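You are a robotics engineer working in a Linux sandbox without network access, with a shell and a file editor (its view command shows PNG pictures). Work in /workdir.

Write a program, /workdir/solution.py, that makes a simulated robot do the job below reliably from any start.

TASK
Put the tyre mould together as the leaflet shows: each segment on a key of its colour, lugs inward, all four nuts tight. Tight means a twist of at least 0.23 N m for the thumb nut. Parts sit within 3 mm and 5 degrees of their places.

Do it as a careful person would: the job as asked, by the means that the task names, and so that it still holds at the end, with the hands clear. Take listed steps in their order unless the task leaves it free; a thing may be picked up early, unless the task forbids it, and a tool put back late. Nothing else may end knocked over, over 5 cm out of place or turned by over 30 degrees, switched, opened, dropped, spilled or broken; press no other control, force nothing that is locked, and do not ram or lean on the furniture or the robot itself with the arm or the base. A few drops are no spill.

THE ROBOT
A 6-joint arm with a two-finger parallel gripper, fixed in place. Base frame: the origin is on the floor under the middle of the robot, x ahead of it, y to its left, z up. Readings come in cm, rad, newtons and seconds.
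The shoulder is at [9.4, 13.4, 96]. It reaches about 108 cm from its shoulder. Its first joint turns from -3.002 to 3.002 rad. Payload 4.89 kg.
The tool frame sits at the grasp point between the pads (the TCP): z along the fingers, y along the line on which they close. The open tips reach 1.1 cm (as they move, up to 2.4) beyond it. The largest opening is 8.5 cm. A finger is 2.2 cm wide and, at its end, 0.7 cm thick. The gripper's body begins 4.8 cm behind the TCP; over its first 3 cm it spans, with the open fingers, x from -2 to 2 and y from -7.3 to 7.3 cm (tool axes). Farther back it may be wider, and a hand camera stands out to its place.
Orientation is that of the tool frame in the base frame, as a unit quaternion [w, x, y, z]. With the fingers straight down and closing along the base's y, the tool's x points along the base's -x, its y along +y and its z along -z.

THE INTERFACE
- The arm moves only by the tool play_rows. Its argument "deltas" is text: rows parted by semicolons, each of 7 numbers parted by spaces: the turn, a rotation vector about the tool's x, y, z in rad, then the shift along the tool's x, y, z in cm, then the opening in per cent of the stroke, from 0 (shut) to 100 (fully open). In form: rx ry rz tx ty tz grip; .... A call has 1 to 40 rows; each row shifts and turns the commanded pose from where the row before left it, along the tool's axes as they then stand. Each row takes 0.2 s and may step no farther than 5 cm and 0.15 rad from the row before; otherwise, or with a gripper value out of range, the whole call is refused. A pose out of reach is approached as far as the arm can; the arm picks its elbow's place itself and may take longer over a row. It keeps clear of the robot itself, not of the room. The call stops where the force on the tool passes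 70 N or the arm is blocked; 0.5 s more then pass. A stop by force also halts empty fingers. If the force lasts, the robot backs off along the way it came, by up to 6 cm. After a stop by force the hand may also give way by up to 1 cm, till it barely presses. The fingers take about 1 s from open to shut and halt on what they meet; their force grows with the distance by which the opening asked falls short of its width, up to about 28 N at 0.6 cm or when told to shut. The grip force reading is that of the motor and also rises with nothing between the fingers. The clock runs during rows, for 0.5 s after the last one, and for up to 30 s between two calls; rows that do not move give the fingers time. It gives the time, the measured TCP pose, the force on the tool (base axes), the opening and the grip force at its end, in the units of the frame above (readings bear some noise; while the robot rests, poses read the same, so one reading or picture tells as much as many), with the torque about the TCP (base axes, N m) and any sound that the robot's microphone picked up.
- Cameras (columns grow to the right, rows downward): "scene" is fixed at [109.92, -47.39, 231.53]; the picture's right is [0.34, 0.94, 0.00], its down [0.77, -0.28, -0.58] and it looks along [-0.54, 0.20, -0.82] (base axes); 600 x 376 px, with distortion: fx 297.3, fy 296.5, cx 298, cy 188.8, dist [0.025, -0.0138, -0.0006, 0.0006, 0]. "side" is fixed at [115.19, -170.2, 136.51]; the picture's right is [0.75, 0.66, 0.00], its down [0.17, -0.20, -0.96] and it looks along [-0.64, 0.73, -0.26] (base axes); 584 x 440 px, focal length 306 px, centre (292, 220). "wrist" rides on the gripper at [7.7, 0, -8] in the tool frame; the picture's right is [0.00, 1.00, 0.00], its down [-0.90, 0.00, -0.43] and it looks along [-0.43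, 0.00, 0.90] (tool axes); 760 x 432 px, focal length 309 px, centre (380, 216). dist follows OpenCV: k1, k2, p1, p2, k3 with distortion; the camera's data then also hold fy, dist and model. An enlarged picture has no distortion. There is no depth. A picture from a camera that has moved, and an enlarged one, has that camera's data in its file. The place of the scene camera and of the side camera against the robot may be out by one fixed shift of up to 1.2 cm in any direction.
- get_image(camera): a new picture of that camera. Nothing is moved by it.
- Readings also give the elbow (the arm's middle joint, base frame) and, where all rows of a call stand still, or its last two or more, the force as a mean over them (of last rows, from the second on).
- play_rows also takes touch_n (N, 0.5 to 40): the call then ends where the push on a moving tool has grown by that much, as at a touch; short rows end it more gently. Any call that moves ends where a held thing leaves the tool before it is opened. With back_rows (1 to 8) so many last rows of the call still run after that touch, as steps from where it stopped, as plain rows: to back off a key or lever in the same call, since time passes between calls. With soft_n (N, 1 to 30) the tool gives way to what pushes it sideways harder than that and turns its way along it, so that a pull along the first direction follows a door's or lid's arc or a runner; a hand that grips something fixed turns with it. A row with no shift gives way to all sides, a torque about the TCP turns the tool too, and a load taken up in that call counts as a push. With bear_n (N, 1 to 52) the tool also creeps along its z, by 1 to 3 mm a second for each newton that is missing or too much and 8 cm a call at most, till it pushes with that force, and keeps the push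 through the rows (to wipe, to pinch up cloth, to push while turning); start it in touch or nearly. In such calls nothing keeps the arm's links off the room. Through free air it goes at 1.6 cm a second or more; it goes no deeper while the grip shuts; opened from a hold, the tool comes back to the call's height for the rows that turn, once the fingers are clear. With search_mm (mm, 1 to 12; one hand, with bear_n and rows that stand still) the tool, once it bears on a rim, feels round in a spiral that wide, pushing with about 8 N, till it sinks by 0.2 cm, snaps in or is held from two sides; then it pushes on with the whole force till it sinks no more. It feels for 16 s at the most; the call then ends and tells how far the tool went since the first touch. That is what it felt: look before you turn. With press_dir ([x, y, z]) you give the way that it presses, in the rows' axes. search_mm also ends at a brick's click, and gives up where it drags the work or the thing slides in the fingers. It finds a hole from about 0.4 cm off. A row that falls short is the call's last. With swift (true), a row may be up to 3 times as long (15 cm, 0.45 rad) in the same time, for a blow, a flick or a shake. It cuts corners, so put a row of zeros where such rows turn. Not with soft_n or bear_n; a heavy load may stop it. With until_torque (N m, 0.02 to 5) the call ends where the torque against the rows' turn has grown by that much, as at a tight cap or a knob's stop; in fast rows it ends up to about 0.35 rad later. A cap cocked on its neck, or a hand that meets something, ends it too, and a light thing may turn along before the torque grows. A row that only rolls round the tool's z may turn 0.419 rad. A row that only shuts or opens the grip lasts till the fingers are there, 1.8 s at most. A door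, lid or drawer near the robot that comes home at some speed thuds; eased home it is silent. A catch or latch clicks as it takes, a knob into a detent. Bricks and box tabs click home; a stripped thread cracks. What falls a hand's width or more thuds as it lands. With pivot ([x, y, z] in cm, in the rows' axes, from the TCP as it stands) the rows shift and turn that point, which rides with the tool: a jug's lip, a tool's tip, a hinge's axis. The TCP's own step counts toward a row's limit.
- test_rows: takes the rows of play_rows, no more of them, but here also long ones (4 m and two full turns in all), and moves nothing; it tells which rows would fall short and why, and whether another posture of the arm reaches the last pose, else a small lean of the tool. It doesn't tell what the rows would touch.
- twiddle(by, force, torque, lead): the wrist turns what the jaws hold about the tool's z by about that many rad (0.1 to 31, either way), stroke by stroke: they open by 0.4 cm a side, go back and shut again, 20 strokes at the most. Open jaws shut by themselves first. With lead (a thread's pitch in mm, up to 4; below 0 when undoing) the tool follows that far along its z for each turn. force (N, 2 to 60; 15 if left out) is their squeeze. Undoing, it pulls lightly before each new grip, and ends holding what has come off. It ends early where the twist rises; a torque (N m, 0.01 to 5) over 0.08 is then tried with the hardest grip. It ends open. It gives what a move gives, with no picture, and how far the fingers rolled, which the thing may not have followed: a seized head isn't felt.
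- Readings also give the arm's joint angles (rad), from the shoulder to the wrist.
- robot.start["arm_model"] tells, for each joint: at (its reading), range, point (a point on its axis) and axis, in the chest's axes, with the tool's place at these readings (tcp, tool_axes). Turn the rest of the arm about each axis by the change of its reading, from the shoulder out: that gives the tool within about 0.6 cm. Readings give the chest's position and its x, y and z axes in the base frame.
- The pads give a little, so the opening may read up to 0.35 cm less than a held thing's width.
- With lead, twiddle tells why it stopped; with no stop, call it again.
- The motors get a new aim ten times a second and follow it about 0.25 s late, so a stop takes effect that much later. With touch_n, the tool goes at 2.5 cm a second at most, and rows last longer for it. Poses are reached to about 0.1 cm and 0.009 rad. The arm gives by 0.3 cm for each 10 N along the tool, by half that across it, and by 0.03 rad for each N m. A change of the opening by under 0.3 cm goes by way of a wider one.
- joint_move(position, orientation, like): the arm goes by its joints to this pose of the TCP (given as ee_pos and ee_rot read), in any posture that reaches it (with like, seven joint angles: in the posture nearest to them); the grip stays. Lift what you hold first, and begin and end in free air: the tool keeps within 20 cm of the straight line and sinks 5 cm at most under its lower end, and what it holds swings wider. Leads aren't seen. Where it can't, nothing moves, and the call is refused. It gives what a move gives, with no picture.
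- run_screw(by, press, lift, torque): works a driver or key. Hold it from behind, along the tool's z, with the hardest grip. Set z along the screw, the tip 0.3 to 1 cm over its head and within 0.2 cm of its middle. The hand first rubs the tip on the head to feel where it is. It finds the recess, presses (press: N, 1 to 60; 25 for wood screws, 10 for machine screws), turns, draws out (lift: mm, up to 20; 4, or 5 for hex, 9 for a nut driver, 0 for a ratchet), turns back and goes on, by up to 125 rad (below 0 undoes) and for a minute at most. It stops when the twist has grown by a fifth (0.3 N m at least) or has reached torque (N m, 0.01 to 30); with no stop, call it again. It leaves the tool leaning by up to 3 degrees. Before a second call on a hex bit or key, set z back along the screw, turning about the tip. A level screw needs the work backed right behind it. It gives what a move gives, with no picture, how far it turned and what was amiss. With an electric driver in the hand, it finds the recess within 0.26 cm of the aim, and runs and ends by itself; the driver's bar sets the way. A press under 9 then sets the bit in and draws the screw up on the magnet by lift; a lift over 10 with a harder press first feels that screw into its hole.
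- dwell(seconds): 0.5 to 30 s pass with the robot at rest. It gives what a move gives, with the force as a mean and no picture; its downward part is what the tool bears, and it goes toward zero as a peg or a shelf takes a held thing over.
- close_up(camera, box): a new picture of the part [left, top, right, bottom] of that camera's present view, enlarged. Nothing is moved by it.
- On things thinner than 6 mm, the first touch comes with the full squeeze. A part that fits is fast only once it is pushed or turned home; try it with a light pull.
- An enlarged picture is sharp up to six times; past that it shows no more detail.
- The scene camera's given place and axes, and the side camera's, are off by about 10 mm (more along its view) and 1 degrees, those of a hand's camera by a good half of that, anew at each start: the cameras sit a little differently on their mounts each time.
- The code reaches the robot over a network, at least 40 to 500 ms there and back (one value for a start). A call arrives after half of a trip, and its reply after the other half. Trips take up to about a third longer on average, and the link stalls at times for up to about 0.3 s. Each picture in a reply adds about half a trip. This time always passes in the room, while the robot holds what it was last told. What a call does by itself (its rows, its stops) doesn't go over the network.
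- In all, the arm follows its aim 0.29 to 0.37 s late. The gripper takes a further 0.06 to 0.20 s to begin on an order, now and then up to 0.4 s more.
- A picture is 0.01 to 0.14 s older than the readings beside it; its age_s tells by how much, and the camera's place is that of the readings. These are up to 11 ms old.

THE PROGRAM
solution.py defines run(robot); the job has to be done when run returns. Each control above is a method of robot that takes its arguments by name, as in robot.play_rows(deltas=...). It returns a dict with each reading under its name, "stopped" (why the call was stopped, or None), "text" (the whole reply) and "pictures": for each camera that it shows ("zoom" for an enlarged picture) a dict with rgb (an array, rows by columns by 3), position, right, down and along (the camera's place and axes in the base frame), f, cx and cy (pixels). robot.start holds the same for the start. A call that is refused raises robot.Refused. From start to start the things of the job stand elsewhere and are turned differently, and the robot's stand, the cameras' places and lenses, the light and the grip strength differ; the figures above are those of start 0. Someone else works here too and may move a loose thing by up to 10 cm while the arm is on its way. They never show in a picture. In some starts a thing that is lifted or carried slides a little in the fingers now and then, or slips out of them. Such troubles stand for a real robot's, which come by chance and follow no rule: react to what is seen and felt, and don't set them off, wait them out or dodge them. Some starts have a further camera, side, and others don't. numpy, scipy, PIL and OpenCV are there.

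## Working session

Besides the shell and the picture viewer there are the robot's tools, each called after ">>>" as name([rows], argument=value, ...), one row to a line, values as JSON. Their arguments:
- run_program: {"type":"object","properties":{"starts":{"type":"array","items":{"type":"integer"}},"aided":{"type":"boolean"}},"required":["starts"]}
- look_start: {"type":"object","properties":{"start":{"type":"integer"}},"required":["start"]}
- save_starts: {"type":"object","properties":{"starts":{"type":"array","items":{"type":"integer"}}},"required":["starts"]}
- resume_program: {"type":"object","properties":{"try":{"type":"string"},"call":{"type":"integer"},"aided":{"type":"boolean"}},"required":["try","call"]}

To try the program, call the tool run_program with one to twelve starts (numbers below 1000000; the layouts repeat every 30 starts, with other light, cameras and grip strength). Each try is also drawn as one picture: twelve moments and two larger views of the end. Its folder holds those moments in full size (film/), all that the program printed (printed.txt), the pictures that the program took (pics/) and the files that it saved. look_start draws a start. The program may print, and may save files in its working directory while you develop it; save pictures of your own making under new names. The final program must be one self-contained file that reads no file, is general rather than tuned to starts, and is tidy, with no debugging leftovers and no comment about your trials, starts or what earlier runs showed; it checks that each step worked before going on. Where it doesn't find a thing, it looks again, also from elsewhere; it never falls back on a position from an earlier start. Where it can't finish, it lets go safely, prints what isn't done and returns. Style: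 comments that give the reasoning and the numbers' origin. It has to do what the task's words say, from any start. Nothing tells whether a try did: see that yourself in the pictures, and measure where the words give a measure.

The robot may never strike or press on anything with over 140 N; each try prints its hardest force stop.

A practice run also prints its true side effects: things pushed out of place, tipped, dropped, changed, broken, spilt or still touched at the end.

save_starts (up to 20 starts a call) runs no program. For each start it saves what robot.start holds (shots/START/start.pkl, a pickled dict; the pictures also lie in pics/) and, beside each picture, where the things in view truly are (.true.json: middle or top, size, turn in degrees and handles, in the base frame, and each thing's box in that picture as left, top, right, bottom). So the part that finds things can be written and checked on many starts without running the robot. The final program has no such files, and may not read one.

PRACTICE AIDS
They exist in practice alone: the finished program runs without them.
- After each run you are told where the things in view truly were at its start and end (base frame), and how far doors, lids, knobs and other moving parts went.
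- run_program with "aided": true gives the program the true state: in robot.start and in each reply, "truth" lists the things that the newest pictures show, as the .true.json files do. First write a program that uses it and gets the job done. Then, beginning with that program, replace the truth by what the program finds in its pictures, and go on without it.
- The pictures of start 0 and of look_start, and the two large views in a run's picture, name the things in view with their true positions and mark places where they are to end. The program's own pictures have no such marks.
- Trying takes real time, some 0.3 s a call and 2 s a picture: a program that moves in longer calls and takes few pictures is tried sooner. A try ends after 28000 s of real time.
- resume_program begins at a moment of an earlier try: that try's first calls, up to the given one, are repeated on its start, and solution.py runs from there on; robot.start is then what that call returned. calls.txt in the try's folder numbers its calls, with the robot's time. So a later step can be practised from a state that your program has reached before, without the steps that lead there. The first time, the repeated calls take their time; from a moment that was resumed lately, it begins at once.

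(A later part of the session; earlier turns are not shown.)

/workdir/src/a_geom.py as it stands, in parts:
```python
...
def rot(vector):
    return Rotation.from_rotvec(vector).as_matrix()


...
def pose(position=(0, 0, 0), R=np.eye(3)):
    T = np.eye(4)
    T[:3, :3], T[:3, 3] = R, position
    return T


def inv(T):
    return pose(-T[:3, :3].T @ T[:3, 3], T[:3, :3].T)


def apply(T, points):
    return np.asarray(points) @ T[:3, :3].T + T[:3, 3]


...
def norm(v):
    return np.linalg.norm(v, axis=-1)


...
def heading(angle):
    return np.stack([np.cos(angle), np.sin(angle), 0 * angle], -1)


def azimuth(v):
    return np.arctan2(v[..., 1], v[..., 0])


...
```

>>> run_program(starts=[0,3,6,11,17,21,28,29], aided=true)

```text
start 0: the program ran to its end; ended at 21 s after 24 calls; force stops 0; side effects: none; picture: runs/009_start0/film.png
truly, at the start (base frame, cm): keyed bed middle [60.1, 38.9, 78.4], turned -45.0 degrees; lower sidewall plate middle [88.4, 18.7, 75.9], turned -45.0 degrees; bead core middle [49.9, 63.1, 75.9], turned 132.0 degrees; closing ring middle [88.4, 18.7, 76.0], turned -45.0 degrees; upper sidewall plate middle [41.0, 74.9, 76.6], turned 42.0 degrees; coarse tread segment middle [18.2, 70.1, 76.2], turned 3.0 degrees; fine tread segment middle [68.8, 12.5, 77.0], turned 74.0 degrees; coarse tread segment middle [41.2, 51.0, 77.0], turned -27.0 degrees; fine tread segment middle [82.6, 4.9, 77.0], turned -45.0 degrees; coarse tread segment middle [21.6, 50.7, 76.7], turned -174.0 degrees; fine tread segment middle [81.6, -6.0, 76.7], turned 139.0 degrees; coarse tread segment middle [29.8, 43.4, 76.8], turned -136.0 degrees; fine tread segment middle [96.2, 6.3, 76.2], turned -123.0 degrees; distance bush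 middle [58.5, 59.0, 77.0], turned -98.0 degrees; distance bush middle [58.1, 67.2, 76.2], turned 114.0 degrees; distance bush middle [28.5, 64.7, 77.0], turned -7.0 degrees
truly, at the end (base frame, cm): keyed bed middle [60.1, 38.9, 78.4], turned -45.0 degrees; lower sidewall plate middle [88.4, 18.7, 75.9], turned -45.0 degrees; bead core middle [49.9, 63.1, 75.9], turned 132.0 degrees; closing ring middle [88.4, 18.7, 76.0], turned -45.0 degrees; upper sidewall plate middle [41.0, 74.9, 76.6], turned 42.0 degrees; coarse tread segment middle [18.2, 70.1, 76.2], turned 3.0 degrees; fine tread segment middle [68.8, 12.5, 77.0], turned 74.0 degrees; coarse tread segment middle [41.2, 51.0, 77.0], turned -27.0 degrees; fine tread segment middle [82.6, 4.9, 77.0], turned -45.0 degrees; coarse tread segment middle [21.6, 50.7, 76.7], turned -174.0 degrees; fine tread segment middle [81.6, -6.0, 76.7], turned 139.0 degrees; coarse tread segment middle [29.8, 43.4, 76.8], turned -136.0 degrees; fine tread segment middle [96.2, 6.3, 76.2], turned -123.0 degrees; distance bush middle [58.5, 59.0, 77.0], turned -98.0 degrees; distance bush middle [58.1, 67.2, 76.2], turned 114.0 degrees; distance bush middle [28.5, 64.7, 77.0], turned -7.0 degrees
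real 1797927855.110597 26.996359825134277

start 3: the program ran to its end; ended at 32 s after 24 calls; force stops 0; side effects: none; picture: runs/009_start3/film.png
truly, at the start (base frame, cm): keyed bed middle [49.5, 35.4, 78.4], turned -45.0 degrees; lower sidewall plate middle [77.8, 15.1, 75.9], turned -45.0 degrees; bead core middle [23.3, 41.8, 75.9], turned -153.0 degrees; closing ring middle [77.8, 15.1, 76.0], turned -45.0 degrees; upper sidewall plate middle [27.7, 70.4, 76.6], turned 35.0 degrees; coarse tread segment middle [12.8, 45.5, 76.7], turned 5.0 degrees; fine tread segment middle [65.2, 8.1, 77.0], turned -45.0 degrees; coarse tread segment middle [17.8, 56.8, 77.0], turned -28.0 degrees; fine tread segment middle [71.9, 1.4, 77.0], turned -45.0 degrees; coarse tread segment middle [7.0, 57.9, 76.8], turned -30.0 degrees; fine tread segment middle [57.8, 4.1, 77.0], turned 27.0 degrees; coarse tread segment middle [32.9, 46.1, 77.0], turned 0.0 degrees; fine tread segment middle [56.8, 11.3, 77.0], turned -126.0 degrees; distance bush middle [30.0, 27.8, 76.2], turned -3.0 degrees; distance bush middle [51.7, 60.4, 74.8], turned 136.0 degrees; distance bush middle [28.2, 37.4, 77.0], turned -110.0 degrees
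truly, at the end (base frame, cm): keyed bed middle [49.5, 35.4, 78.4], turned -45.0 degrees; lower sidewall plate middle [77.8, 15.1, 75.9], turned -45.0 degrees; bead core middle [23.3, 41.8, 75.9], turned -153.0 degrees; closing ring middle [77.8, 15.1, 76.0], turned -45.0 degrees; upper sidewall plate middle [27.7, 70.4, 76.6], turned 35.0 degrees; coarse tread segment middle [12.8, 45.5, 76.7], turned 5.0 degrees; fine tread segment middle [65.2, 8.1, 77.0], turned -45.0 degrees; coarse tread segment middle [17.8, 56.8, 77.0], turned -28.0 degrees; fine tread segment middle [71.9, 1.4, 77.0], turned -45.0 degrees; coarse tread segment middle [7.0, 57.9, 76.8], turned -30.0 degrees; fine tread segment middle [57.8, 4.1, 77.0], turned 27.0 degrees; coarse tread segment middle [32.9, 46.1, 77.0], turned 0.0 degrees; fine tread segment middle [56.8, 11.3, 77.0], turned -126.0 degrees; distance bush middle [30.0, 27.8, 76.2], turned -3.0 degrees; distance bush middle [51.7, 60.4, 74.8], turned 136.0 degrees; distance bush middle [28.2, 37.4, 77.0], turned -110.0 degrees
real 1797927858.1935318 33.008328914642334

start 6: the program ran to its end; ended at 31 s after 24 calls; force stops 0; side effects: none; picture: runs/009_start6/film.png
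truly, at the start (base frame, cm): keyed bed middle [52.4, 44.3, 78.4], turned -140.0 degrees; lower sidewall plate middle [81.3, 25.7, 75.9], turned -45.0 degrees; bead core middle [36.9, 37.0, 75.1], turned 48.0 degrees; closing ring middle [81.3, 25.7, 76.0], turned -45.0 degrees; upper sidewall plate middle [30.7, 78.6, 76.7], turned -109.0 degrees; coarse tread segment middle [8.2, 73.5, 76.2], turned 83.0 degrees; fine tread segment middle [84.2, 5.1, 76.2], turned -63.0 degrees; coarse tread segment middle [25.2, 62.3, 77.0], turned -45.0 degrees; fine tread segment middle [72.9, 8.2, 77.0], turned -105.0 degrees; coarse tread segment middle [16.7, 59.6, 77.0], turned 132.0 degrees; fine tread segment middle [64.2, 16.2, 77.0], turned 50.0 degrees; coarse tread segment middle [29.2, 50.9, 77.0], turned 174.0 degrees; fine tread segment middle [55.7, 17.5, 76.8], turned -8.0 degrees; distance bush middle [49.1, 58.9, 75.7], turned -17.0 degrees; distance bush middle [40.9, 66.1, 77.0], turned -68.0 degrees; distance bush middle [61.0, 63.9, 76.2], turned -126.0 degrees
truly, at the end (base frame, cm): keyed bed middle [52.4, 44.3, 78.4], turned -140.0 degrees; lower sidewall plate middle [81.3, 25.7, 75.9], turned -45.0 degrees; bead core middle [36.9, 37.0, 75.1], turned 48.0 degrees; closing ring middle [81.3, 25.7, 76.0], turned -45.0 degrees; upper sidewall plate middle [30.7, 78.6, 76.7], turned -109.0 degrees; coarse tread segment middle [8.2, 73.5, 76.2], turned 83.0 degrees; fine tread segment middle [84.2, 5.1, 76.2], turned -63.0 degrees; coarse tread segment middle [25.2, 62.3, 77.0], turned -45.0 degrees; fine tread segment middle [72.9, 8.2, 77.0], turned -105.0 degrees; coarse tread segment middle [16.7, 59.6, 77.0], turned 132.0 degrees; fine tread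 segment middle [64.2, 16.2, 77.0], turned 50.0 degrees; coarse tread segment middle [29.2, 50.9, 77.0], turned 174.0 degrees; fine tread segment middle [55.7, 17.5, 76.8], turned -8.0 degrees; distance bush middle [49.1, 58.9, 75.7], turned -17.0 degrees; distance bush middle [40.9, 66.1, 77.0], turned -68.0 degrees; distance bush middle [61.0, 63.9, 76.2], turned -126.0 degrees
real 1797927823.453869 33.290722608566284

start 11: the program ran to its end; ended at 24 s after 24 calls; force stops 0; side effects: none; picture: runs/009_start11/film.png
truly, at the start (base frame, cm): keyed bed middle [49.5, 42.4, 78.4], turned -45.0 degrees; lower sidewall plate middle [77.8, 22.2, 75.9], turned -45.0 degrees; bead core middle [36.1, 29.4, 75.1], turned 171.0 degrees; closing ring middle [77.8, 22.2, 76.0], turned -45.0 degrees; upper sidewall plate middle [29.2, 72.1, 76.7], turned -44.0 degrees; coarse tread segment middle [10.8, 69.6, 76.8], turned 116.0 degrees; fine tread segment middle [65.2, 15.2, 77.0], turned -45.0 degrees; coarse tread segment middle [44.0, 63.0, 77.0], turned 93.0 degrees; fine tread segment middle [71.9, 8.4, 77.0], turned -45.0 degrees; coarse tread segment middle [24.3, 48.4, 77.0], turned -153.0 degrees; fine tread segment middle [57.3, 15.1, 77.0], turned 117.0 degrees; coarse tread segment middle [22.3, 56.8, 77.0], turned -114.0 degrees; fine tread segment middle [76.8, -2.1, 76.2], turned 132.0 degrees; distance bush middle [61.3, 51.2, 76.2], turned 59.0 degrees; distance bush middle [56.8, 56.7, 76.2], turned -163.0 degrees; distance bush middle [35.8, 62.4, 77.0], turned -127.0 degrees
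truly, at the end (base frame, cm): keyed bed middle [49.5, 42.4, 78.4], turned -45.0 degrees; lower sidewall plate middle [77.8, 22.2, 75.9], turned -45.0 degrees; bead core middle [36.1, 29.4, 75.1], turned 171.0 degrees; closing ring middle [77.8, 22.2, 76.0], turned -45.0 degrees; upper sidewall plate middle [29.2, 72.1, 76.7], turned -44.0 degrees; coarse tread segment middle [10.8, 69.6, 76.8], turned 116.0 degrees; fine tread segment middle [65.2, 15.2, 77.0], turned -45.0 degrees; coarse tread segment middle [44.0, 63.0, 77.0], turned 93.0 degrees; fine tread segment middle [71.9, 8.4, 77.0], turned -45.0 degrees; coarse tread segment middle [24.3, 48.4, 77.0], turned -153.0 degrees; fine tread segment middle [57.3, 15.1, 77.0], turned 117.0 degrees; coarse tread segment middle [22.3, 56.8, 77.0], turned -114.0 degrees; fine tread segment middle [76.8, -2.1, 76.2], turned 132.0 degrees; distance bush middle [61.3, 51.2, 76.2], turned 59.0 degrees; distance bush middle [56.8, 56.7, 76.2], turned -163.0 degrees; distance bush middle [35.8, 62.4, 77.0], turned -127.0 degrees
real 1797927814.815473 29.593223094940186

start 17: the program ran to its end; ended at 29 s after 24 calls; force stops 0; side effects: none; picture: runs/009_start17/film.png
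truly, at the start (base frame, cm): keyed bed middle [38.9, 46.0, 78.4], turned -45.0 degrees; lower sidewall plate middle [67.2, 25.7, 75.9], turned -45.0 degrees; bead core middle [0.6, 67.0, 75.9], turned -174.0 degrees; closing ring middle [67.2, 25.7, 76.0], turned -45.0 degrees; upper sidewall plate middle [17.2, 81.1, 76.6], turned 139.0 degrees; coarse tread segment middle [5.5, 57.7, 77.0], turned 117.0 degrees; fine tread segment middle [52.6, 18.4, 77.0], turned -49.0 degrees; coarse tread segment middle [11.0, 62.3, 77.0], turned -45.0 degrees; fine tread segment middle [65.9, 2.7, 76.2], turned -163.0 degrees; coarse tread segment middle [23.5, 66.0, 77.0], turned -50.0 degrees; fine tread segment middle [46.1, 11.7, 76.6], turned -14.0 degrees; coarse tread segment middle [33.4, 70.2, 77.1], turned 163.0 degrees; fine tread segment middle [58.3, 9.4, 77.0], turned 170.0 degrees; distance bush middle [15.3, 58.1, 77.0], turned -96.0 degrees; distance bush middle [25.2, 49.6, 76.1], turned 16.0 degrees; distance bush middle [22.5, 59.7, 77.0], turned 120.0 degrees
truly, at the end (base frame, cm): keyed bed middle [38.9, 46.0, 78.4], turned -45.0 degrees; lower sidewall plate middle [67.2, 25.7, 75.9], turned -45.0 degrees; bead core middle [0.6, 67.0, 75.9], turned -174.0 degrees; closing ring middle [67.2, 25.7, 76.0], turned -45.0 degrees; upper sidewall plate middle [17.2, 81.1, 76.6], turned 139.0 degrees; coarse tread segment middle [5.5, 57.7, 77.0], turned 117.0 degrees; fine tread segment middle [52.6, 18.4, 77.0], turned -49.0 degrees; coarse tread segment middle [11.0, 62.3, 77.0], turned -45.0 degrees; fine tread segment middle [65.9, 2.7, 76.2], turned -163.0 degrees; coarse tread segment middle [23.5, 66.0, 77.0], turned -50.0 degrees; fine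 tread segment middle [46.1, 11.7, 76.6], turned -14.0 degrees; coarse tread segment middle [33.4, 70.2, 77.1], turned 163.0 degrees; fine tread segment middle [58.3, 9.4, 77.0], turned 170.0 degrees; distance bush middle [15.3, 58.1, 77.0], turned -96.0 degrees; distance bush middle [25.2, 49.6, 76.1], turned 16.0 degrees; distance bush middle [22.5, 59.7, 77.0], turned 120.0 degrees
real 1797927816.4052393 32.608535051345825

start 21: the program ran to its end; ended at 27 s after 24 calls; force stops 0; side effects: none; picture: runs/009_start21/film.png
truly, at the start (base frame, cm): keyed bed middle [53.0, 38.9, 78.4], turned -45.0 degrees; lower sidewall plate middle [81.3, 18.7, 75.9], turned -45.0 degrees; bead core middle [36.2, 33.4, 75.1], turned -45.0 degrees; closing ring middle [81.3, 18.7, 76.0], turned -45.0 degrees; upper sidewall plate middle [32.7, 68.1, 76.7], turned -45.0 degrees; coarse tread segment middle [8.7, 54.7, 75.5], turned 139.0 degrees; fine tread segment middle [70.7, 27.8, 77.0], turned 40.0 degrees; coarse tread segment middle [25.2, 55.3, 77.0], turned -45.0 degrees; fine tread segment middle [62.1, 17.5, 77.1], turned -43.0 degrees; coarse tread segment middle [7.1, 68.4, 76.2], turned 98.0 degrees; fine tread segment middle [63.5, 2.1, 76.8], turned -133.0 degrees; coarse tread segment middle [17.8, 61.7, 77.0], turned -121.0 degrees; fine tread segment middle [79.1, -0.7, 76.8], turned -48.0 degrees; distance bush middle [44.4, 61.1, 77.0], turned -12.0 degrees; distance bush middle [24.5, 49.7, 77.0], turned 28.0 degrees; distance bush middle [40.8, 26.8, 76.2], turned 116.0 degrees
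truly, at the end (base frame, cm): keyed bed middle [53.0, 38.9, 78.4], turned -45.0 degrees; lower sidewall plate middle [81.3, 18.7, 75.9], turned -45.0 degrees; bead core middle [36.2, 33.4, 75.1], turned -45.0 degrees; closing ring middle [81.3, 18.7, 76.0], turned -45.0 degrees; upper sidewall plate middle [32.7, 68.1, 76.7], turned -45.0 degrees; coarse tread segment middle [8.7, 54.7, 75.5], turned 139.0 degrees; fine tread segment middle [70.7, 27.8, 77.0], turned 40.0 degrees; coarse tread segment middle [25.2, 55.3, 77.0], turned -45.0 degrees; fine tread segment middle [62.1, 17.5, 77.1], turned -43.0 degrees; coarse tread segment middle [7.1, 68.4, 76.2], turned 98.0 degrees; fine tread segment middle [63.5, 2.1, 76.8], turned -133.0 degrees; coarse tread segment middle [17.8, 61.7, 77.0], turned -121.0 degrees; fine tread segment middle [79.1, -0.7, 76.8], turned -48.0 degrees; distance bush middle [44.4, 61.1, 77.0], turned -12.0 degrees; distance bush middle [24.5, 49.7, 77.0], turned 28.0 degrees; distance bush middle [40.8, 26.8, 76.2], turned 116.0 degrees
real 1797927815.6262016 31.648006916046143

start 28: the program ran to its end; ended at 28 s after 24 calls; force stops 0; side effects: none; picture: runs/009_start28/film.png
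truly, at the start (base frame, cm): keyed bed middle [46.5, 47.7, 78.4], turned -46.0 degrees; lower sidewall plate middle [74.2, 25.7, 75.9], turned -45.0 degrees; bead core middle [28.9, 41.2, 75.1], turned 0.0 degrees; closing ring middle [74.2, 25.7, 76.0], turned -45.0 degrees; upper sidewall plate middle [29.1, 78.9, 76.7], turned 164.0 degrees; coarse tread segment middle [8.8, 84.2, 76.2], turned -51.0 degrees; fine tread segment middle [61.7, 18.7, 77.0], turned -45.0 degrees; coarse tread segment middle [17.1, 59.4, 77.0], turned 134.0 degrees; fine tread segment middle [68.4, 12.0, 77.0], turned -45.0 degrees; coarse tread segment middle [7.0, 64.7, 77.0], turned -45.0 degrees; fine tread segment middle [56.3, 13.0, 77.0], turned 164.0 degrees; coarse tread segment middle [2.1, 75.3, 76.2], turned -41.0 degrees; fine tread segment middle [75.7, 5.4, 76.2], turned -168.0 degrees; distance bush middle [44.9, 65.8, 77.0], turned 34.0 degrees; distance bush middle [15.3, 50.0, 76.2], turned 59.0 degrees; distance bush middle [26.1, 57.9, 77.0], turned -33.0 degrees
truly, at the end (base frame, cm): keyed bed middle [46.5, 47.7, 78.4], turned -46.0 degrees; lower sidewall plate middle [74.2, 25.7, 75.9], turned -45.0 degrees; bead core middle [28.9, 41.2, 75.1], turned 0.0 degrees; closing ring middle [74.2, 25.7, 76.0], turned -45.0 degrees; upper sidewall plate middle [29.1, 78.9, 76.7], turned 164.0 degrees; coarse tread segment middle [8.8, 84.2, 76.2], turned -51.0 degrees; fine tread segment middle [61.7, 18.7, 77.0], turned -45.0 degrees; coarse tread segment middle [17.1, 59.4, 77.0], turned 134.0 degrees; fine tread segment middle [68.4, 12.0, 77.0], turned -45.0 degrees; coarse tread segment middle [7.0, 64.7, 77.0], turned -45.0 degrees; fine tread segment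 middle [56.3, 13.0, 77.0], turned 164.0 degrees; coarse tread segment middle [2.1, 75.3, 76.2], turned -41.0 degrees; fine tread segment middle [75.7, 5.4, 76.2], turned -168.0 degrees; distance bush middle [44.9, 65.8, 77.0], turned 34.0 degrees; distance bush middle [15.3, 50.0, 76.2], turned 59.0 degrees; distance bush middle [26.1, 57.9, 77.0], turned -33.0 degrees
real 1797927852.8395152 31.61774492263794

start 29: the program ran to its end; ended at 34 s after 24 calls; force stops 0; side effects: none; picture: runs/009_start29/film.png
truly, at the start (base frame, cm): keyed bed middle [42.4, 35.4, 78.4], turned -45.0 degrees; lower sidewall plate middle [71.7, 16.0, 75.9], turned -43.0 degrees; bead core middle [20.4, 44.1, 75.9], turned 28.0 degrees; closing ring middle [71.7, 16.0, 76.0], turned -43.0 degrees; upper sidewall plate middle [28.0, 69.6, 76.4], turned 121.0 degrees; coarse tread segment middle [2.7, 60.0, 76.9], turned -8.0 degrees; fine tread segment middle [59.3, 8.6, 77.0], turned -43.0 degrees; coarse tread segment middle [-0.7, 50.6, 76.2], turned -43.0 degrees; fine tread segment middle [57.1, 26.8, 77.0], turned -98.0 degrees; coarse tread segment middle [22.5, 28.9, 75.6], turned 33.0 degrees; fine tread segment middle [51.1, 7.2, 77.0], turned 114.0 degrees; coarse tread segment middle [10.2, 47.4, 77.0], turned -45.0 degrees; fine tread segment middle [58.9, -7.0, 75.6], turned 131.0 degrees; distance bush middle [59.4, 44.4, 76.2], turned -19.0 degrees; distance bush middle [29.0, 29.2, 74.8], turned 70.0 degrees; distance bush middle [8.9, 40.5, 76.2], turned -86.0 degrees
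truly, at the end (base frame, cm): keyed bed middle [42.4, 35.4, 78.4], turned -45.0 degrees; lower sidewall plate middle [71.7, 16.0, 75.9], turned -43.0 degrees; bead core middle [20.4, 44.1, 75.9], turned 28.0 degrees; closing ring middle [71.7, 16.0, 76.0], turned -43.0 degrees; upper sidewall plate middle [28.0, 69.6, 76.4], turned 121.0 degrees; coarse tread segment middle [2.7, 60.0, 76.9], turned -8.0 degrees; fine tread segment middle [59.3, 8.6, 77.0], turned -43.0 degrees; coarse tread segment middle [-0.7, 50.6, 76.2], turned -43.0 degrees; fine tread segment middle [57.1, 26.8, 77.0], turned -98.0 degrees; coarse tread segment middle [22.5, 28.9, 75.6], turned 33.0 degrees; fine tread segment middle [51.1, 7.2, 77.0], turned 114.0 degrees; coarse tread segment middle [10.2, 47.4, 77.0], turned -45.0 degrees; fine tread segment middle [58.9, -7.0, 75.6], turned 131.0 degrees; distance bush middle [59.4, 44.4, 76.2], turned -19.0 degrees; distance bush middle [29.0, 29.2, 74.8], turned 70.0 degrees; distance bush middle [8.9, 40.5, 76.2], turned -86.0 degrees
real 1797927851.9735706 35.61010479927063
```

```bash
cd /workdir; for d in $(ls -d runs/009*); do echo $d; cat $d/printed.txt; done
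```

```text
runs/009_start0
real 1797927855.110597 26.996359825134277
runs/009_start11
real 1797927814.815473 29.593223094940186
runs/009_start17
real 1797927816.4052393 32.608535051345825
runs/009_start21
real 1797927815.6262016 31.648006916046143
runs/009_start28
real 1797927852.8395152 31.61774492263794
runs/009_start29
real 1797927851.9735706 35.61010479927063
runs/009_start3
real 1797927858.1935318 33.008328914642334
runs/009_start6
real 1797927823.453869 33.290722608566284
```

```bash
cd /workdir; cat > my/cal0.py <<'E'
import sys,pickle,glob,json
exec(open('/workdir/src/a_geom.py').read())
from scipy.optimize import least_squares
def campose(p): 
    R=np.stack([p['right'],p['down'],p['along']],1); u,_,v=np.linalg.svd(R)
    return pose(p['position'],u@v)
def project(p,C,P):
    q=apply(inv(C),P); return np.stack([p['cx']+p['f']*q[...,0]/q[...,2],p['cy']+p['f']*q[...,1]/q[...,2]],-1)
def blobs(rgb):
    L=np.log(cv2.GaussianBlur(rgb.astype(np.float32),(0,0),0.7)+8)
    out=[]
    for m in ((L[...,0]-L[...,1]>0.5)&(L[...,1]-L[...,2]<0.3), L[...,2]-L[...,0]>0.45):
        n,lab,st,c=cv2.connectedComponentsWithStats(m.astype(np.uint8))
        out.append(c[1:][(st[1:,4]>60)&(st[1:,4]<3000)]+0.5)
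    return out
def keys(r,h): return r*heading(np.arange(8)*np.pi/4)+h*Z
def calib(d,verbose=True):
    bed=[t for t in d['cal'][0]['truth'] if t['name']=='keyed bed'][0]
    B=lambda x:pose(x[6:9],rot(x[9]*Z))
    M=lambda x:pose(x[:3],rot(x[3:6]))
    x=np.r_[np.zeros(6),bed['centre'][:2],75.8,np.radians(bed['yaw']),7.7]
    bl=[blobs(p['rgb']) for p in d['cal']]
    for gate in (45,10,4):
        obs=[]
        for p,b in zip(d['cal'],bl):
            uv=project(p,campose(p)@M(x),apply(B(x),keys(x[10],0)))
            for k in range(8):
                dd=norm(b[k%2]-uv[k])
                if dd.min()<gate: obs.append((p,k,b[k%2][dd.argmin()]))
        f=lambda x:np.concatenate([project(p,campose(p)@M(x),apply(B(x),keys(x[10],0)[k]))-u for p,k,u in obs])
        r=least_squares(f,x,loss='soft_l1'); x=r.x
    if verbose: print(len(obs),'rms %.2f'%np.sqrt(np.mean(r.fun**2)),x[:3].round(2),np.degrees(x[3:6]).round(2),x[6:9].round(2),np.degrees(x[9]).round(2),x[10].round(3),bed['centre'],bed['yaw'])
    return M(x),B(x)
if __name__=='__main__':
  for f in sorted(glob.glob('runs/009*/data.pkl')):
    d=pickle.load(open(f,'rb')); print(f[5:17],end=' '); calib(d)
    for p in d['survey']+d['cal']:
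        for t in p['truth']:
            if t['name']=='thumb nut' and f.endswith('28/data.pkl'): print('   ',{k:v for k,v in t.items() if k!='box'})
E
python3 my/cal0.py | uniq | head -30
```

```text
009_start0/d 31 rms 0.15 [-1.14 -0.26 -0.16] [-0.13 -0.03 -0.71] [60.04 38.92 76.04] -44.69 7.692 [60.1, 38.9, 78.4] -45.0
009_start11/ 32 rms 0.21 [-0.48 -1.03  1.06] [ 0.2   0.39 -0.58] [49.4  42.45 76.12] -44.9 7.713 [49.5, 42.4, 78.4] -45.0
009_start17/ 32 rms 0.15 [0.36 0.77 0.03] [-0.3  -0.23 -0.33] [38.9  45.9  76.12] -45.26 7.661 [38.9, 46.0, 78.4] -45.0
009_start21/ 31 rms 0.15 [0.43 0.02 0.03] [ 0.22 -0.02  0.26] [52.96 38.95 76.16] -45.18 7.712 [53.0, 38.9, 78.4] -45.0
009_start28/ 32 rms 0.23 [ 0.62 -0.58  1.68] [ 0.54  0.44 -0.18] [46.46 47.71 76.1 ] -46.33 7.633 [46.5, 47.7, 78.4] -46.0
009_start29/ 32 rms 0.10 [-0.47 -0.28  1.3 ] [-0.04  0.12 -0.22] [42.48 35.39 76.1 ] -44.92 7.683 [42.4, 35.4, 78.4] -45.0
009_start3/d 31 rms 0.15 [ 0.31 -0.28  0.34] [0.16 0.95 0.29] [49.4  35.33 76.13] -44.69 7.695 [49.5, 35.4, 78.4] -45.0
009_start6/d 32 rms 0.24 [-0.29  0.15  1.24] [0.88 0.24 0.13] [52.4  44.37 76.06] -139.23 7.664 [52.4, 44.3, 78.4] -140.0
```

```bash
cd /workdir; cat > my/cal1.py <<'E'
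exec(open('/workdir/my/cal0.py').read().split("if __name__")[0])
for f in sorted(glob.glob('runs/009*/data.pkl')):
    d=pickle.load(open(f,'rb'))
    M0,B0=calib(d,False)
    obs=[]
    for p in d['cal']+d['survey']:
        b=blobs(p['rgb']) if p['f']>320 else None
        if b is None: continue
        uv=project(p,campose(p)@M0,apply(B0,keys(7.7,0)))
        for k in range(8):
            dd=norm(b[k%2]-uv[k])
            if dd.min()<2: obs.append((p,k,b[k%2][dd.argmin()]))
    def res(x):
        out=[]
        for p,k,u in obs:
            q=apply(inv(campose(p)@M0@pose(x[:3],rot(x[3:6]))),apply(B0@pose(x[6:9],rot(x[9]*Z)),keys(7.7+x[10],0)[k]))
            out.append(q[:2]/q[2]*p['f']*(1+x[11])+[p['cx'],p['cy']]-u)
        return np.concatenate(out)
    for free in (list(range(10)),list(range(11)),list(range(10))+[11],list(range(12))):
        def g(y):
            x=np.zeros(12); x[free]=y; return res(x)
        r=least_squares(g,np.zeros(len(free))); x=np.zeros(12); x[free]=r.x
        sd=np.sqrt(np.diag(np.linalg.inv(r.jac.T@r.jac)))*np.sqrt(np.mean(r.fun**2))
        print(f[5:17],'rms %.3f'%np.sqrt(np.mean(r.fun**2)),'z %.2f r %.3f f %.4f'%(B0[2,3]+x[8],7.7+x[10],x[11]),sd[[0,1,2,8,-1]].round(3))
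E
python3 my/cal1.py; python3 - <<'E'
import pickle
d=pickle.load(open('/workdir/runs/009_start28/data.pkl','rb'))
for p in d['cal']+d['survey']: print(len(p['truth']),[t['name'][:5] for t in p['truth']][-5:],p['f'],p['cx'],p['cy'],p['age_s'])
E
```

```text
009_start0/d rms 0.152 z 76.04 r 7.700 f 0.0000 [0.024 0.021 0.009 0.008 0.002]
009_start0/d rms 0.152 z 76.04 r 7.692 f 0.0000 [0.026 0.025 0.103 0.008 0.031]
009_start0/d rms 0.138 z 76.03 r 7.700 f 0.0073 [0.022 0.019 0.05  0.008 0.002]
009_start0/d rms 0.124 z 76.03 r 7.573 f 0.0134 [0.021 0.021 0.085 0.007 0.002]
009_start11/ rms 0.207 z 76.12 r 7.700 f 0.0000 [0.034 0.024 0.012 0.01  0.003]
009_start11/ rms 0.207 z 76.12 r 7.714 f 0.0000 [0.034 0.026 0.14  0.011 0.043]
009_start11/ rms 0.196 z 76.11 r 7.700 f 0.0078 [0.032 0.023 0.066 0.01  0.003]
009_start11/ rms 0.193 z 76.11 r 7.634 f 0.0104 [0.032 0.025 0.13  0.011 0.003]
009_start17/ rms 0.149 z 76.12 r 7.700 f 0.0000 [0.024 0.02  0.008 0.008 0.002]
009_start17/ rms 0.146 z 76.12 r 7.660 f 0.0000 [0.023 0.024 0.09  0.008 0.027]
009_start17/ rms 0.148 z 76.12 r 7.700 f 0.0020 [0.023 0.02  0.048 0.008 0.002]
009_start17/ rms 0.141 z 76.11 r 7.622 f 0.0052 [0.023 0.024 0.087 0.008 0.002]
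009_start21/ rms 0.154 z 76.16 r 7.700 f 0.0000 [0.026 0.02  0.009 0.008 0.002]
009_start21/ rms 0.153 z 76.16 r 7.712 f 0.0000 [0.026 0.023 0.102 0.008 0.031]
009_start21/ rms 0.152 z 76.15 r 7.700 f 0.0026 [0.025 0.02  0.053 0.008 0.002]
009_start21/ rms 0.152 z 76.15 r 7.685 f 0.0033 [0.025 0.023 0.102 0.009 0.003]
009_start28/ rms 0.216 z 76.09 r 7.700 f 0.0000 [0.033 0.026 0.012 0.011 0.003]
009_start28/ rms 0.215 z 76.09 r 7.661 f 0.0000 [0.034 0.029 0.142 0.011 0.045]
009_start28/ rms 0.216 z 76.09 r 7.700 f 0.0004 [0.033 0.026 0.069 0.011 0.003]
009_start28/ rms 0.214 z 76.08 r 7.638 f 0.0028 [0.034 0.029 0.142 0.012 0.004]
009_start29/ rms 0.100 z 76.10 r 7.700 f 0.0000 [0.016 0.012 0.005 0.005 0.001]
009_start29/ rms 0.099 z 76.10 r 7.683 f 0.0000 [0.016 0.014 0.064 0.005 0.02 ]
009_start29/ rms 0.100 z 76.10 r 7.700 f 0.0004 [0.016 0.012 0.031 0.005 0.001]
009_start29/ rms 0.099 z 76.10 r 7.674 f 0.0013 [0.016 0.014 0.064 0.006 0.002]
009_start3/d rms 0.145 z 76.13 r 7.700 f 0.0000 [0.023 0.019 0.009 0.008 0.002]
009_start3/d rms 0.145 z 76.13 r 7.695 f 0.0000 [0.023 0.021 0.098 0.008 0.03 ]
009_start3/d rms 0.141 z 76.13 r 7.700 f 0.0038 [0.023 0.018 0.049 0.008 0.002]
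009_start3/d rms 0.138 z 76.12 r 7.640 f 0.0064 [0.022 0.021 0.094 0.008 0.003]
009_start6/d rms 0.238 z 76.07 r 7.700 f 0.0000 [0.037 0.029 0.013 0.012 0.004]
009_start6/d rms 0.237 z 76.06 r 7.663 f 0.0000 [0.037 0.034 0.151 0.013 0.046]
009_start6/d rms 0.238 z 76.07 r 7.700 f -0.0003 [0.037 0.029 0.074 0.012 0.003]
009_start6/d rms 0.237 z 76.06 r 7.648 f 0.0018 [0.037 0.036 0.152 0.015 0.004]
16 ['coars', 'fine ', 'dista', 'dista', 'dista'] 432.5 380.7 258.6 0.025
16 ['coars', 'fine ', 'dista', 'dista', 'dista'] 432.5 381.4 258.6 0.018
16 ['coars', 'fine ', 'dista', 'dista', 'dista'] 432.5 384.9 261.4 0.014
16 ['coars', 'fine ', 'dista', 'dista', 'dista'] 433.0 379.3 263.6 0.04
16 ['coars', 'fine ', 'dista', 'dista', 'dista'] 309.3 380.0 216.0 0.034
16 ['coars', 'fine ', 'dista', 'dista', 'dista'] 309.3 380.0 216.0 0.043
16 ['coars', 'fine ', 'dista', 'dista', 'dista'] 309.3 380.0 216.0 0.04
16 ['coars', 'fine ', 'dista', 'dista', 'dista'] 309.3 380.0 216.0 0.03
16 ['coars', 'fine ', 'dista', 'dista', 'dista'] 309.3 380.0 216.0 0.014
16 ['coars', 'fine ', 'dista', 'dista', 'dista'] 309.3 380.0 216.0 0.044
16 ['coars', 'fine ', 'dista', 'dista', 'dista'] 309.3 380.0 216.0 0.016
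16 ['coars', 'fine ', 'dista', 'dista', 'dista'] 309.3 380.0 216.0 0.019
```

```bash
cd /workdir; cat > my/meas.py <<'E'
exec(open('/workdir/my/cal0.py').read().split("if __name__")[0])
M0,B0=calib(pickle.load(open('runs/009_start0/data.pkl','rb')),False)
def load(n,run='005_start0'):
    p=json.load(open(f'runs/{run}/pics/{n}_zoom.json')); p={k:np.array(v) for k,v in p.items()}; p['rgb']=cv2.imread(f'runs/{run}/pics/{n}_zoom.png'); return p
def rect(p,O,ex,ey,xr,yr,s,tick=1):
    """picture on the plane through O spanned by ex, ey, with a cm grid"""
    xs=np.arange(xr[0],xr[1],1/s); ys=np.arange(yr[1],yr[0],-1/s)
    P=np.array(O)+xs[None,:,None]*ex+ys[:,None,None]*ey
    uv=(project(p,campose(p)@M0,P)-.5).astype(np.float32)
    im=cv2.remap(p['rgb'],uv[...,0],uv[...,1],cv2.INTER_LINEAR); ov=im.copy()
    for x in np.arange(np.ceil(xr[0]),xr[1],tick):
        u=int(round((x-xr[0])*s)); cv2.line(ov,(u,0),(u,999),(0,255,0),1); cv2.putText(im,'%g'%x,(u+2,12),0,.4,(0,255,255))
    for y in np.arange(np.ceil(yr[0]),yr[1],tick):
        v=int(round((yr[1]-y)*s)); cv2.line(ov,(0,v),(1999,v),(0,255,0),1); cv2.putText(im,'%g'%y,(2,v-2),0,.4,(0,255,255))
    return cv2.addWeighted(im,.7,ov,.3,0)
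def mosaic(ims,cols,out):
    h=max(i.shape[0] for i in ims); w=max(i.shape[1] for i in ims)
    ims=[cv2.copyMakeBorder(i,0,h-i.shape[0],0,w-i.shape[1],0) for i in ims]
    while len(ims)%cols: ims.append(ims[0]*0)
    cv2.imwrite(out,np.vstack([np.hstack(ims[i:i+cols]) for i in range(0,len(ims),cols)]))
if __name__=='__main__':
    a=np.radians(-27); b=np.radians(74)
    ims=[rect(load('065'),[41.2,51,79.2],heading(a),heading(a+np.pi/2),(-4,4),(-2.2,2.2),100),
     rect(load('041'),[68.8,12.5,79.2],heading(b),heading(b+np.pi/2),(-4,4),(-2.2,2.2),100),
     rect(load('071'),np.array([41.2,51,74.8])-1.25*heading(a+np.pi/2),heading(a),Z,(-4,4),(-.2,4.6),100),
     rect(load('047'),np.array([68.8,12.5,74.8])+1.6*heading(b+np.pi/2),heading(b),Z,(-4,4),(-.2,4.6),100)]
    mosaic(ims,2,'my/a.png')
E
python3 my/meas.py
```

```text
(no output)
```

View /workdir/my/a.png

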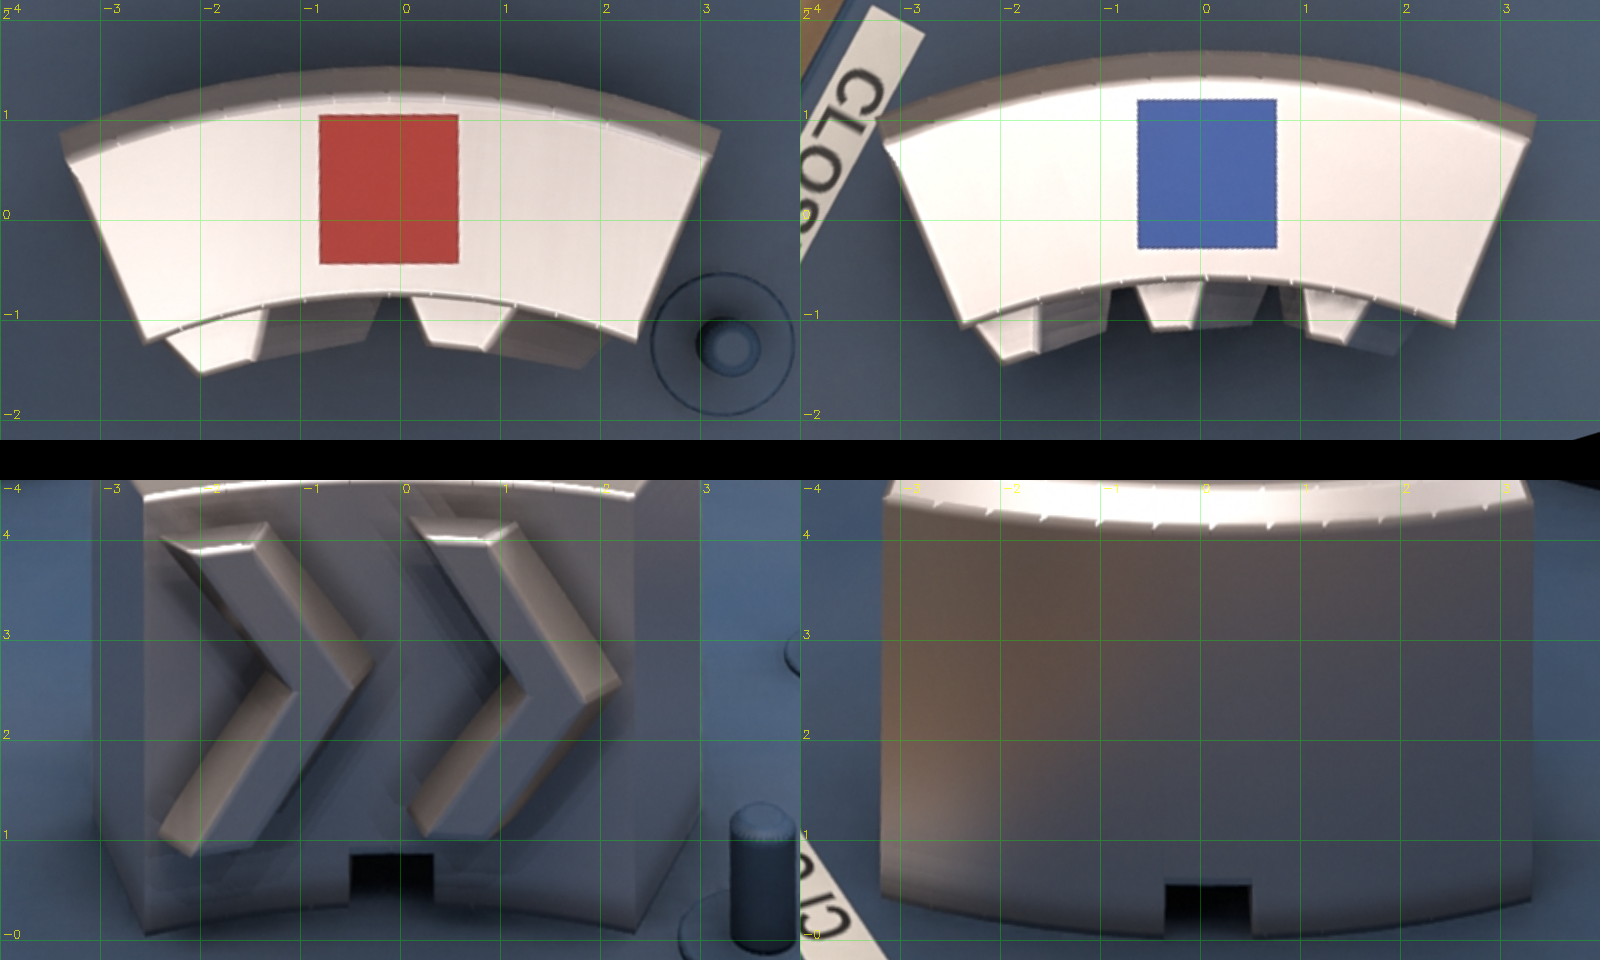

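```bash
cd /workdir; cat > my/meas2.py <<'E'
exec(open('/workdir/my/meas.py').read().split("if __name__=='__main__':\n    a=")[0])
def vert(n,O,xr,yr,s):
    p=load(n); a=azimuth(np.array(O)-p['position']); return rect(p,O,heading(a-np.pi/2),Z,xr,yr,s)
b=B0[:3,3].copy(); b[2]=75.8; yaw=azimuth(B0[:3,0])
st=b+11.3*heading(yaw-np.pi/4)
ims=[rect(load('017'),b,heading(yaw),heading(yaw+np.pi/2),(-1,12),(-1,12),48),
 vert('023',b,(-3,3),(-1,7),78), vert('023',st,(-2,2),(-1,8),70),
 rect(load('029'),[88.4,18.7,77.0],X,Y,(-1,11),(-11,1),52),
 vert('035',[88.4,18.7,74.8],(-1,11),(-6,7),48),
 vert('089',[49.9,63.1,74.8],(-3.5,3.5),(-2,4),90)]
mosaic(ims,3,'my/a.png')
E
python3 my/meas2.py
```

```text
(no output)
```

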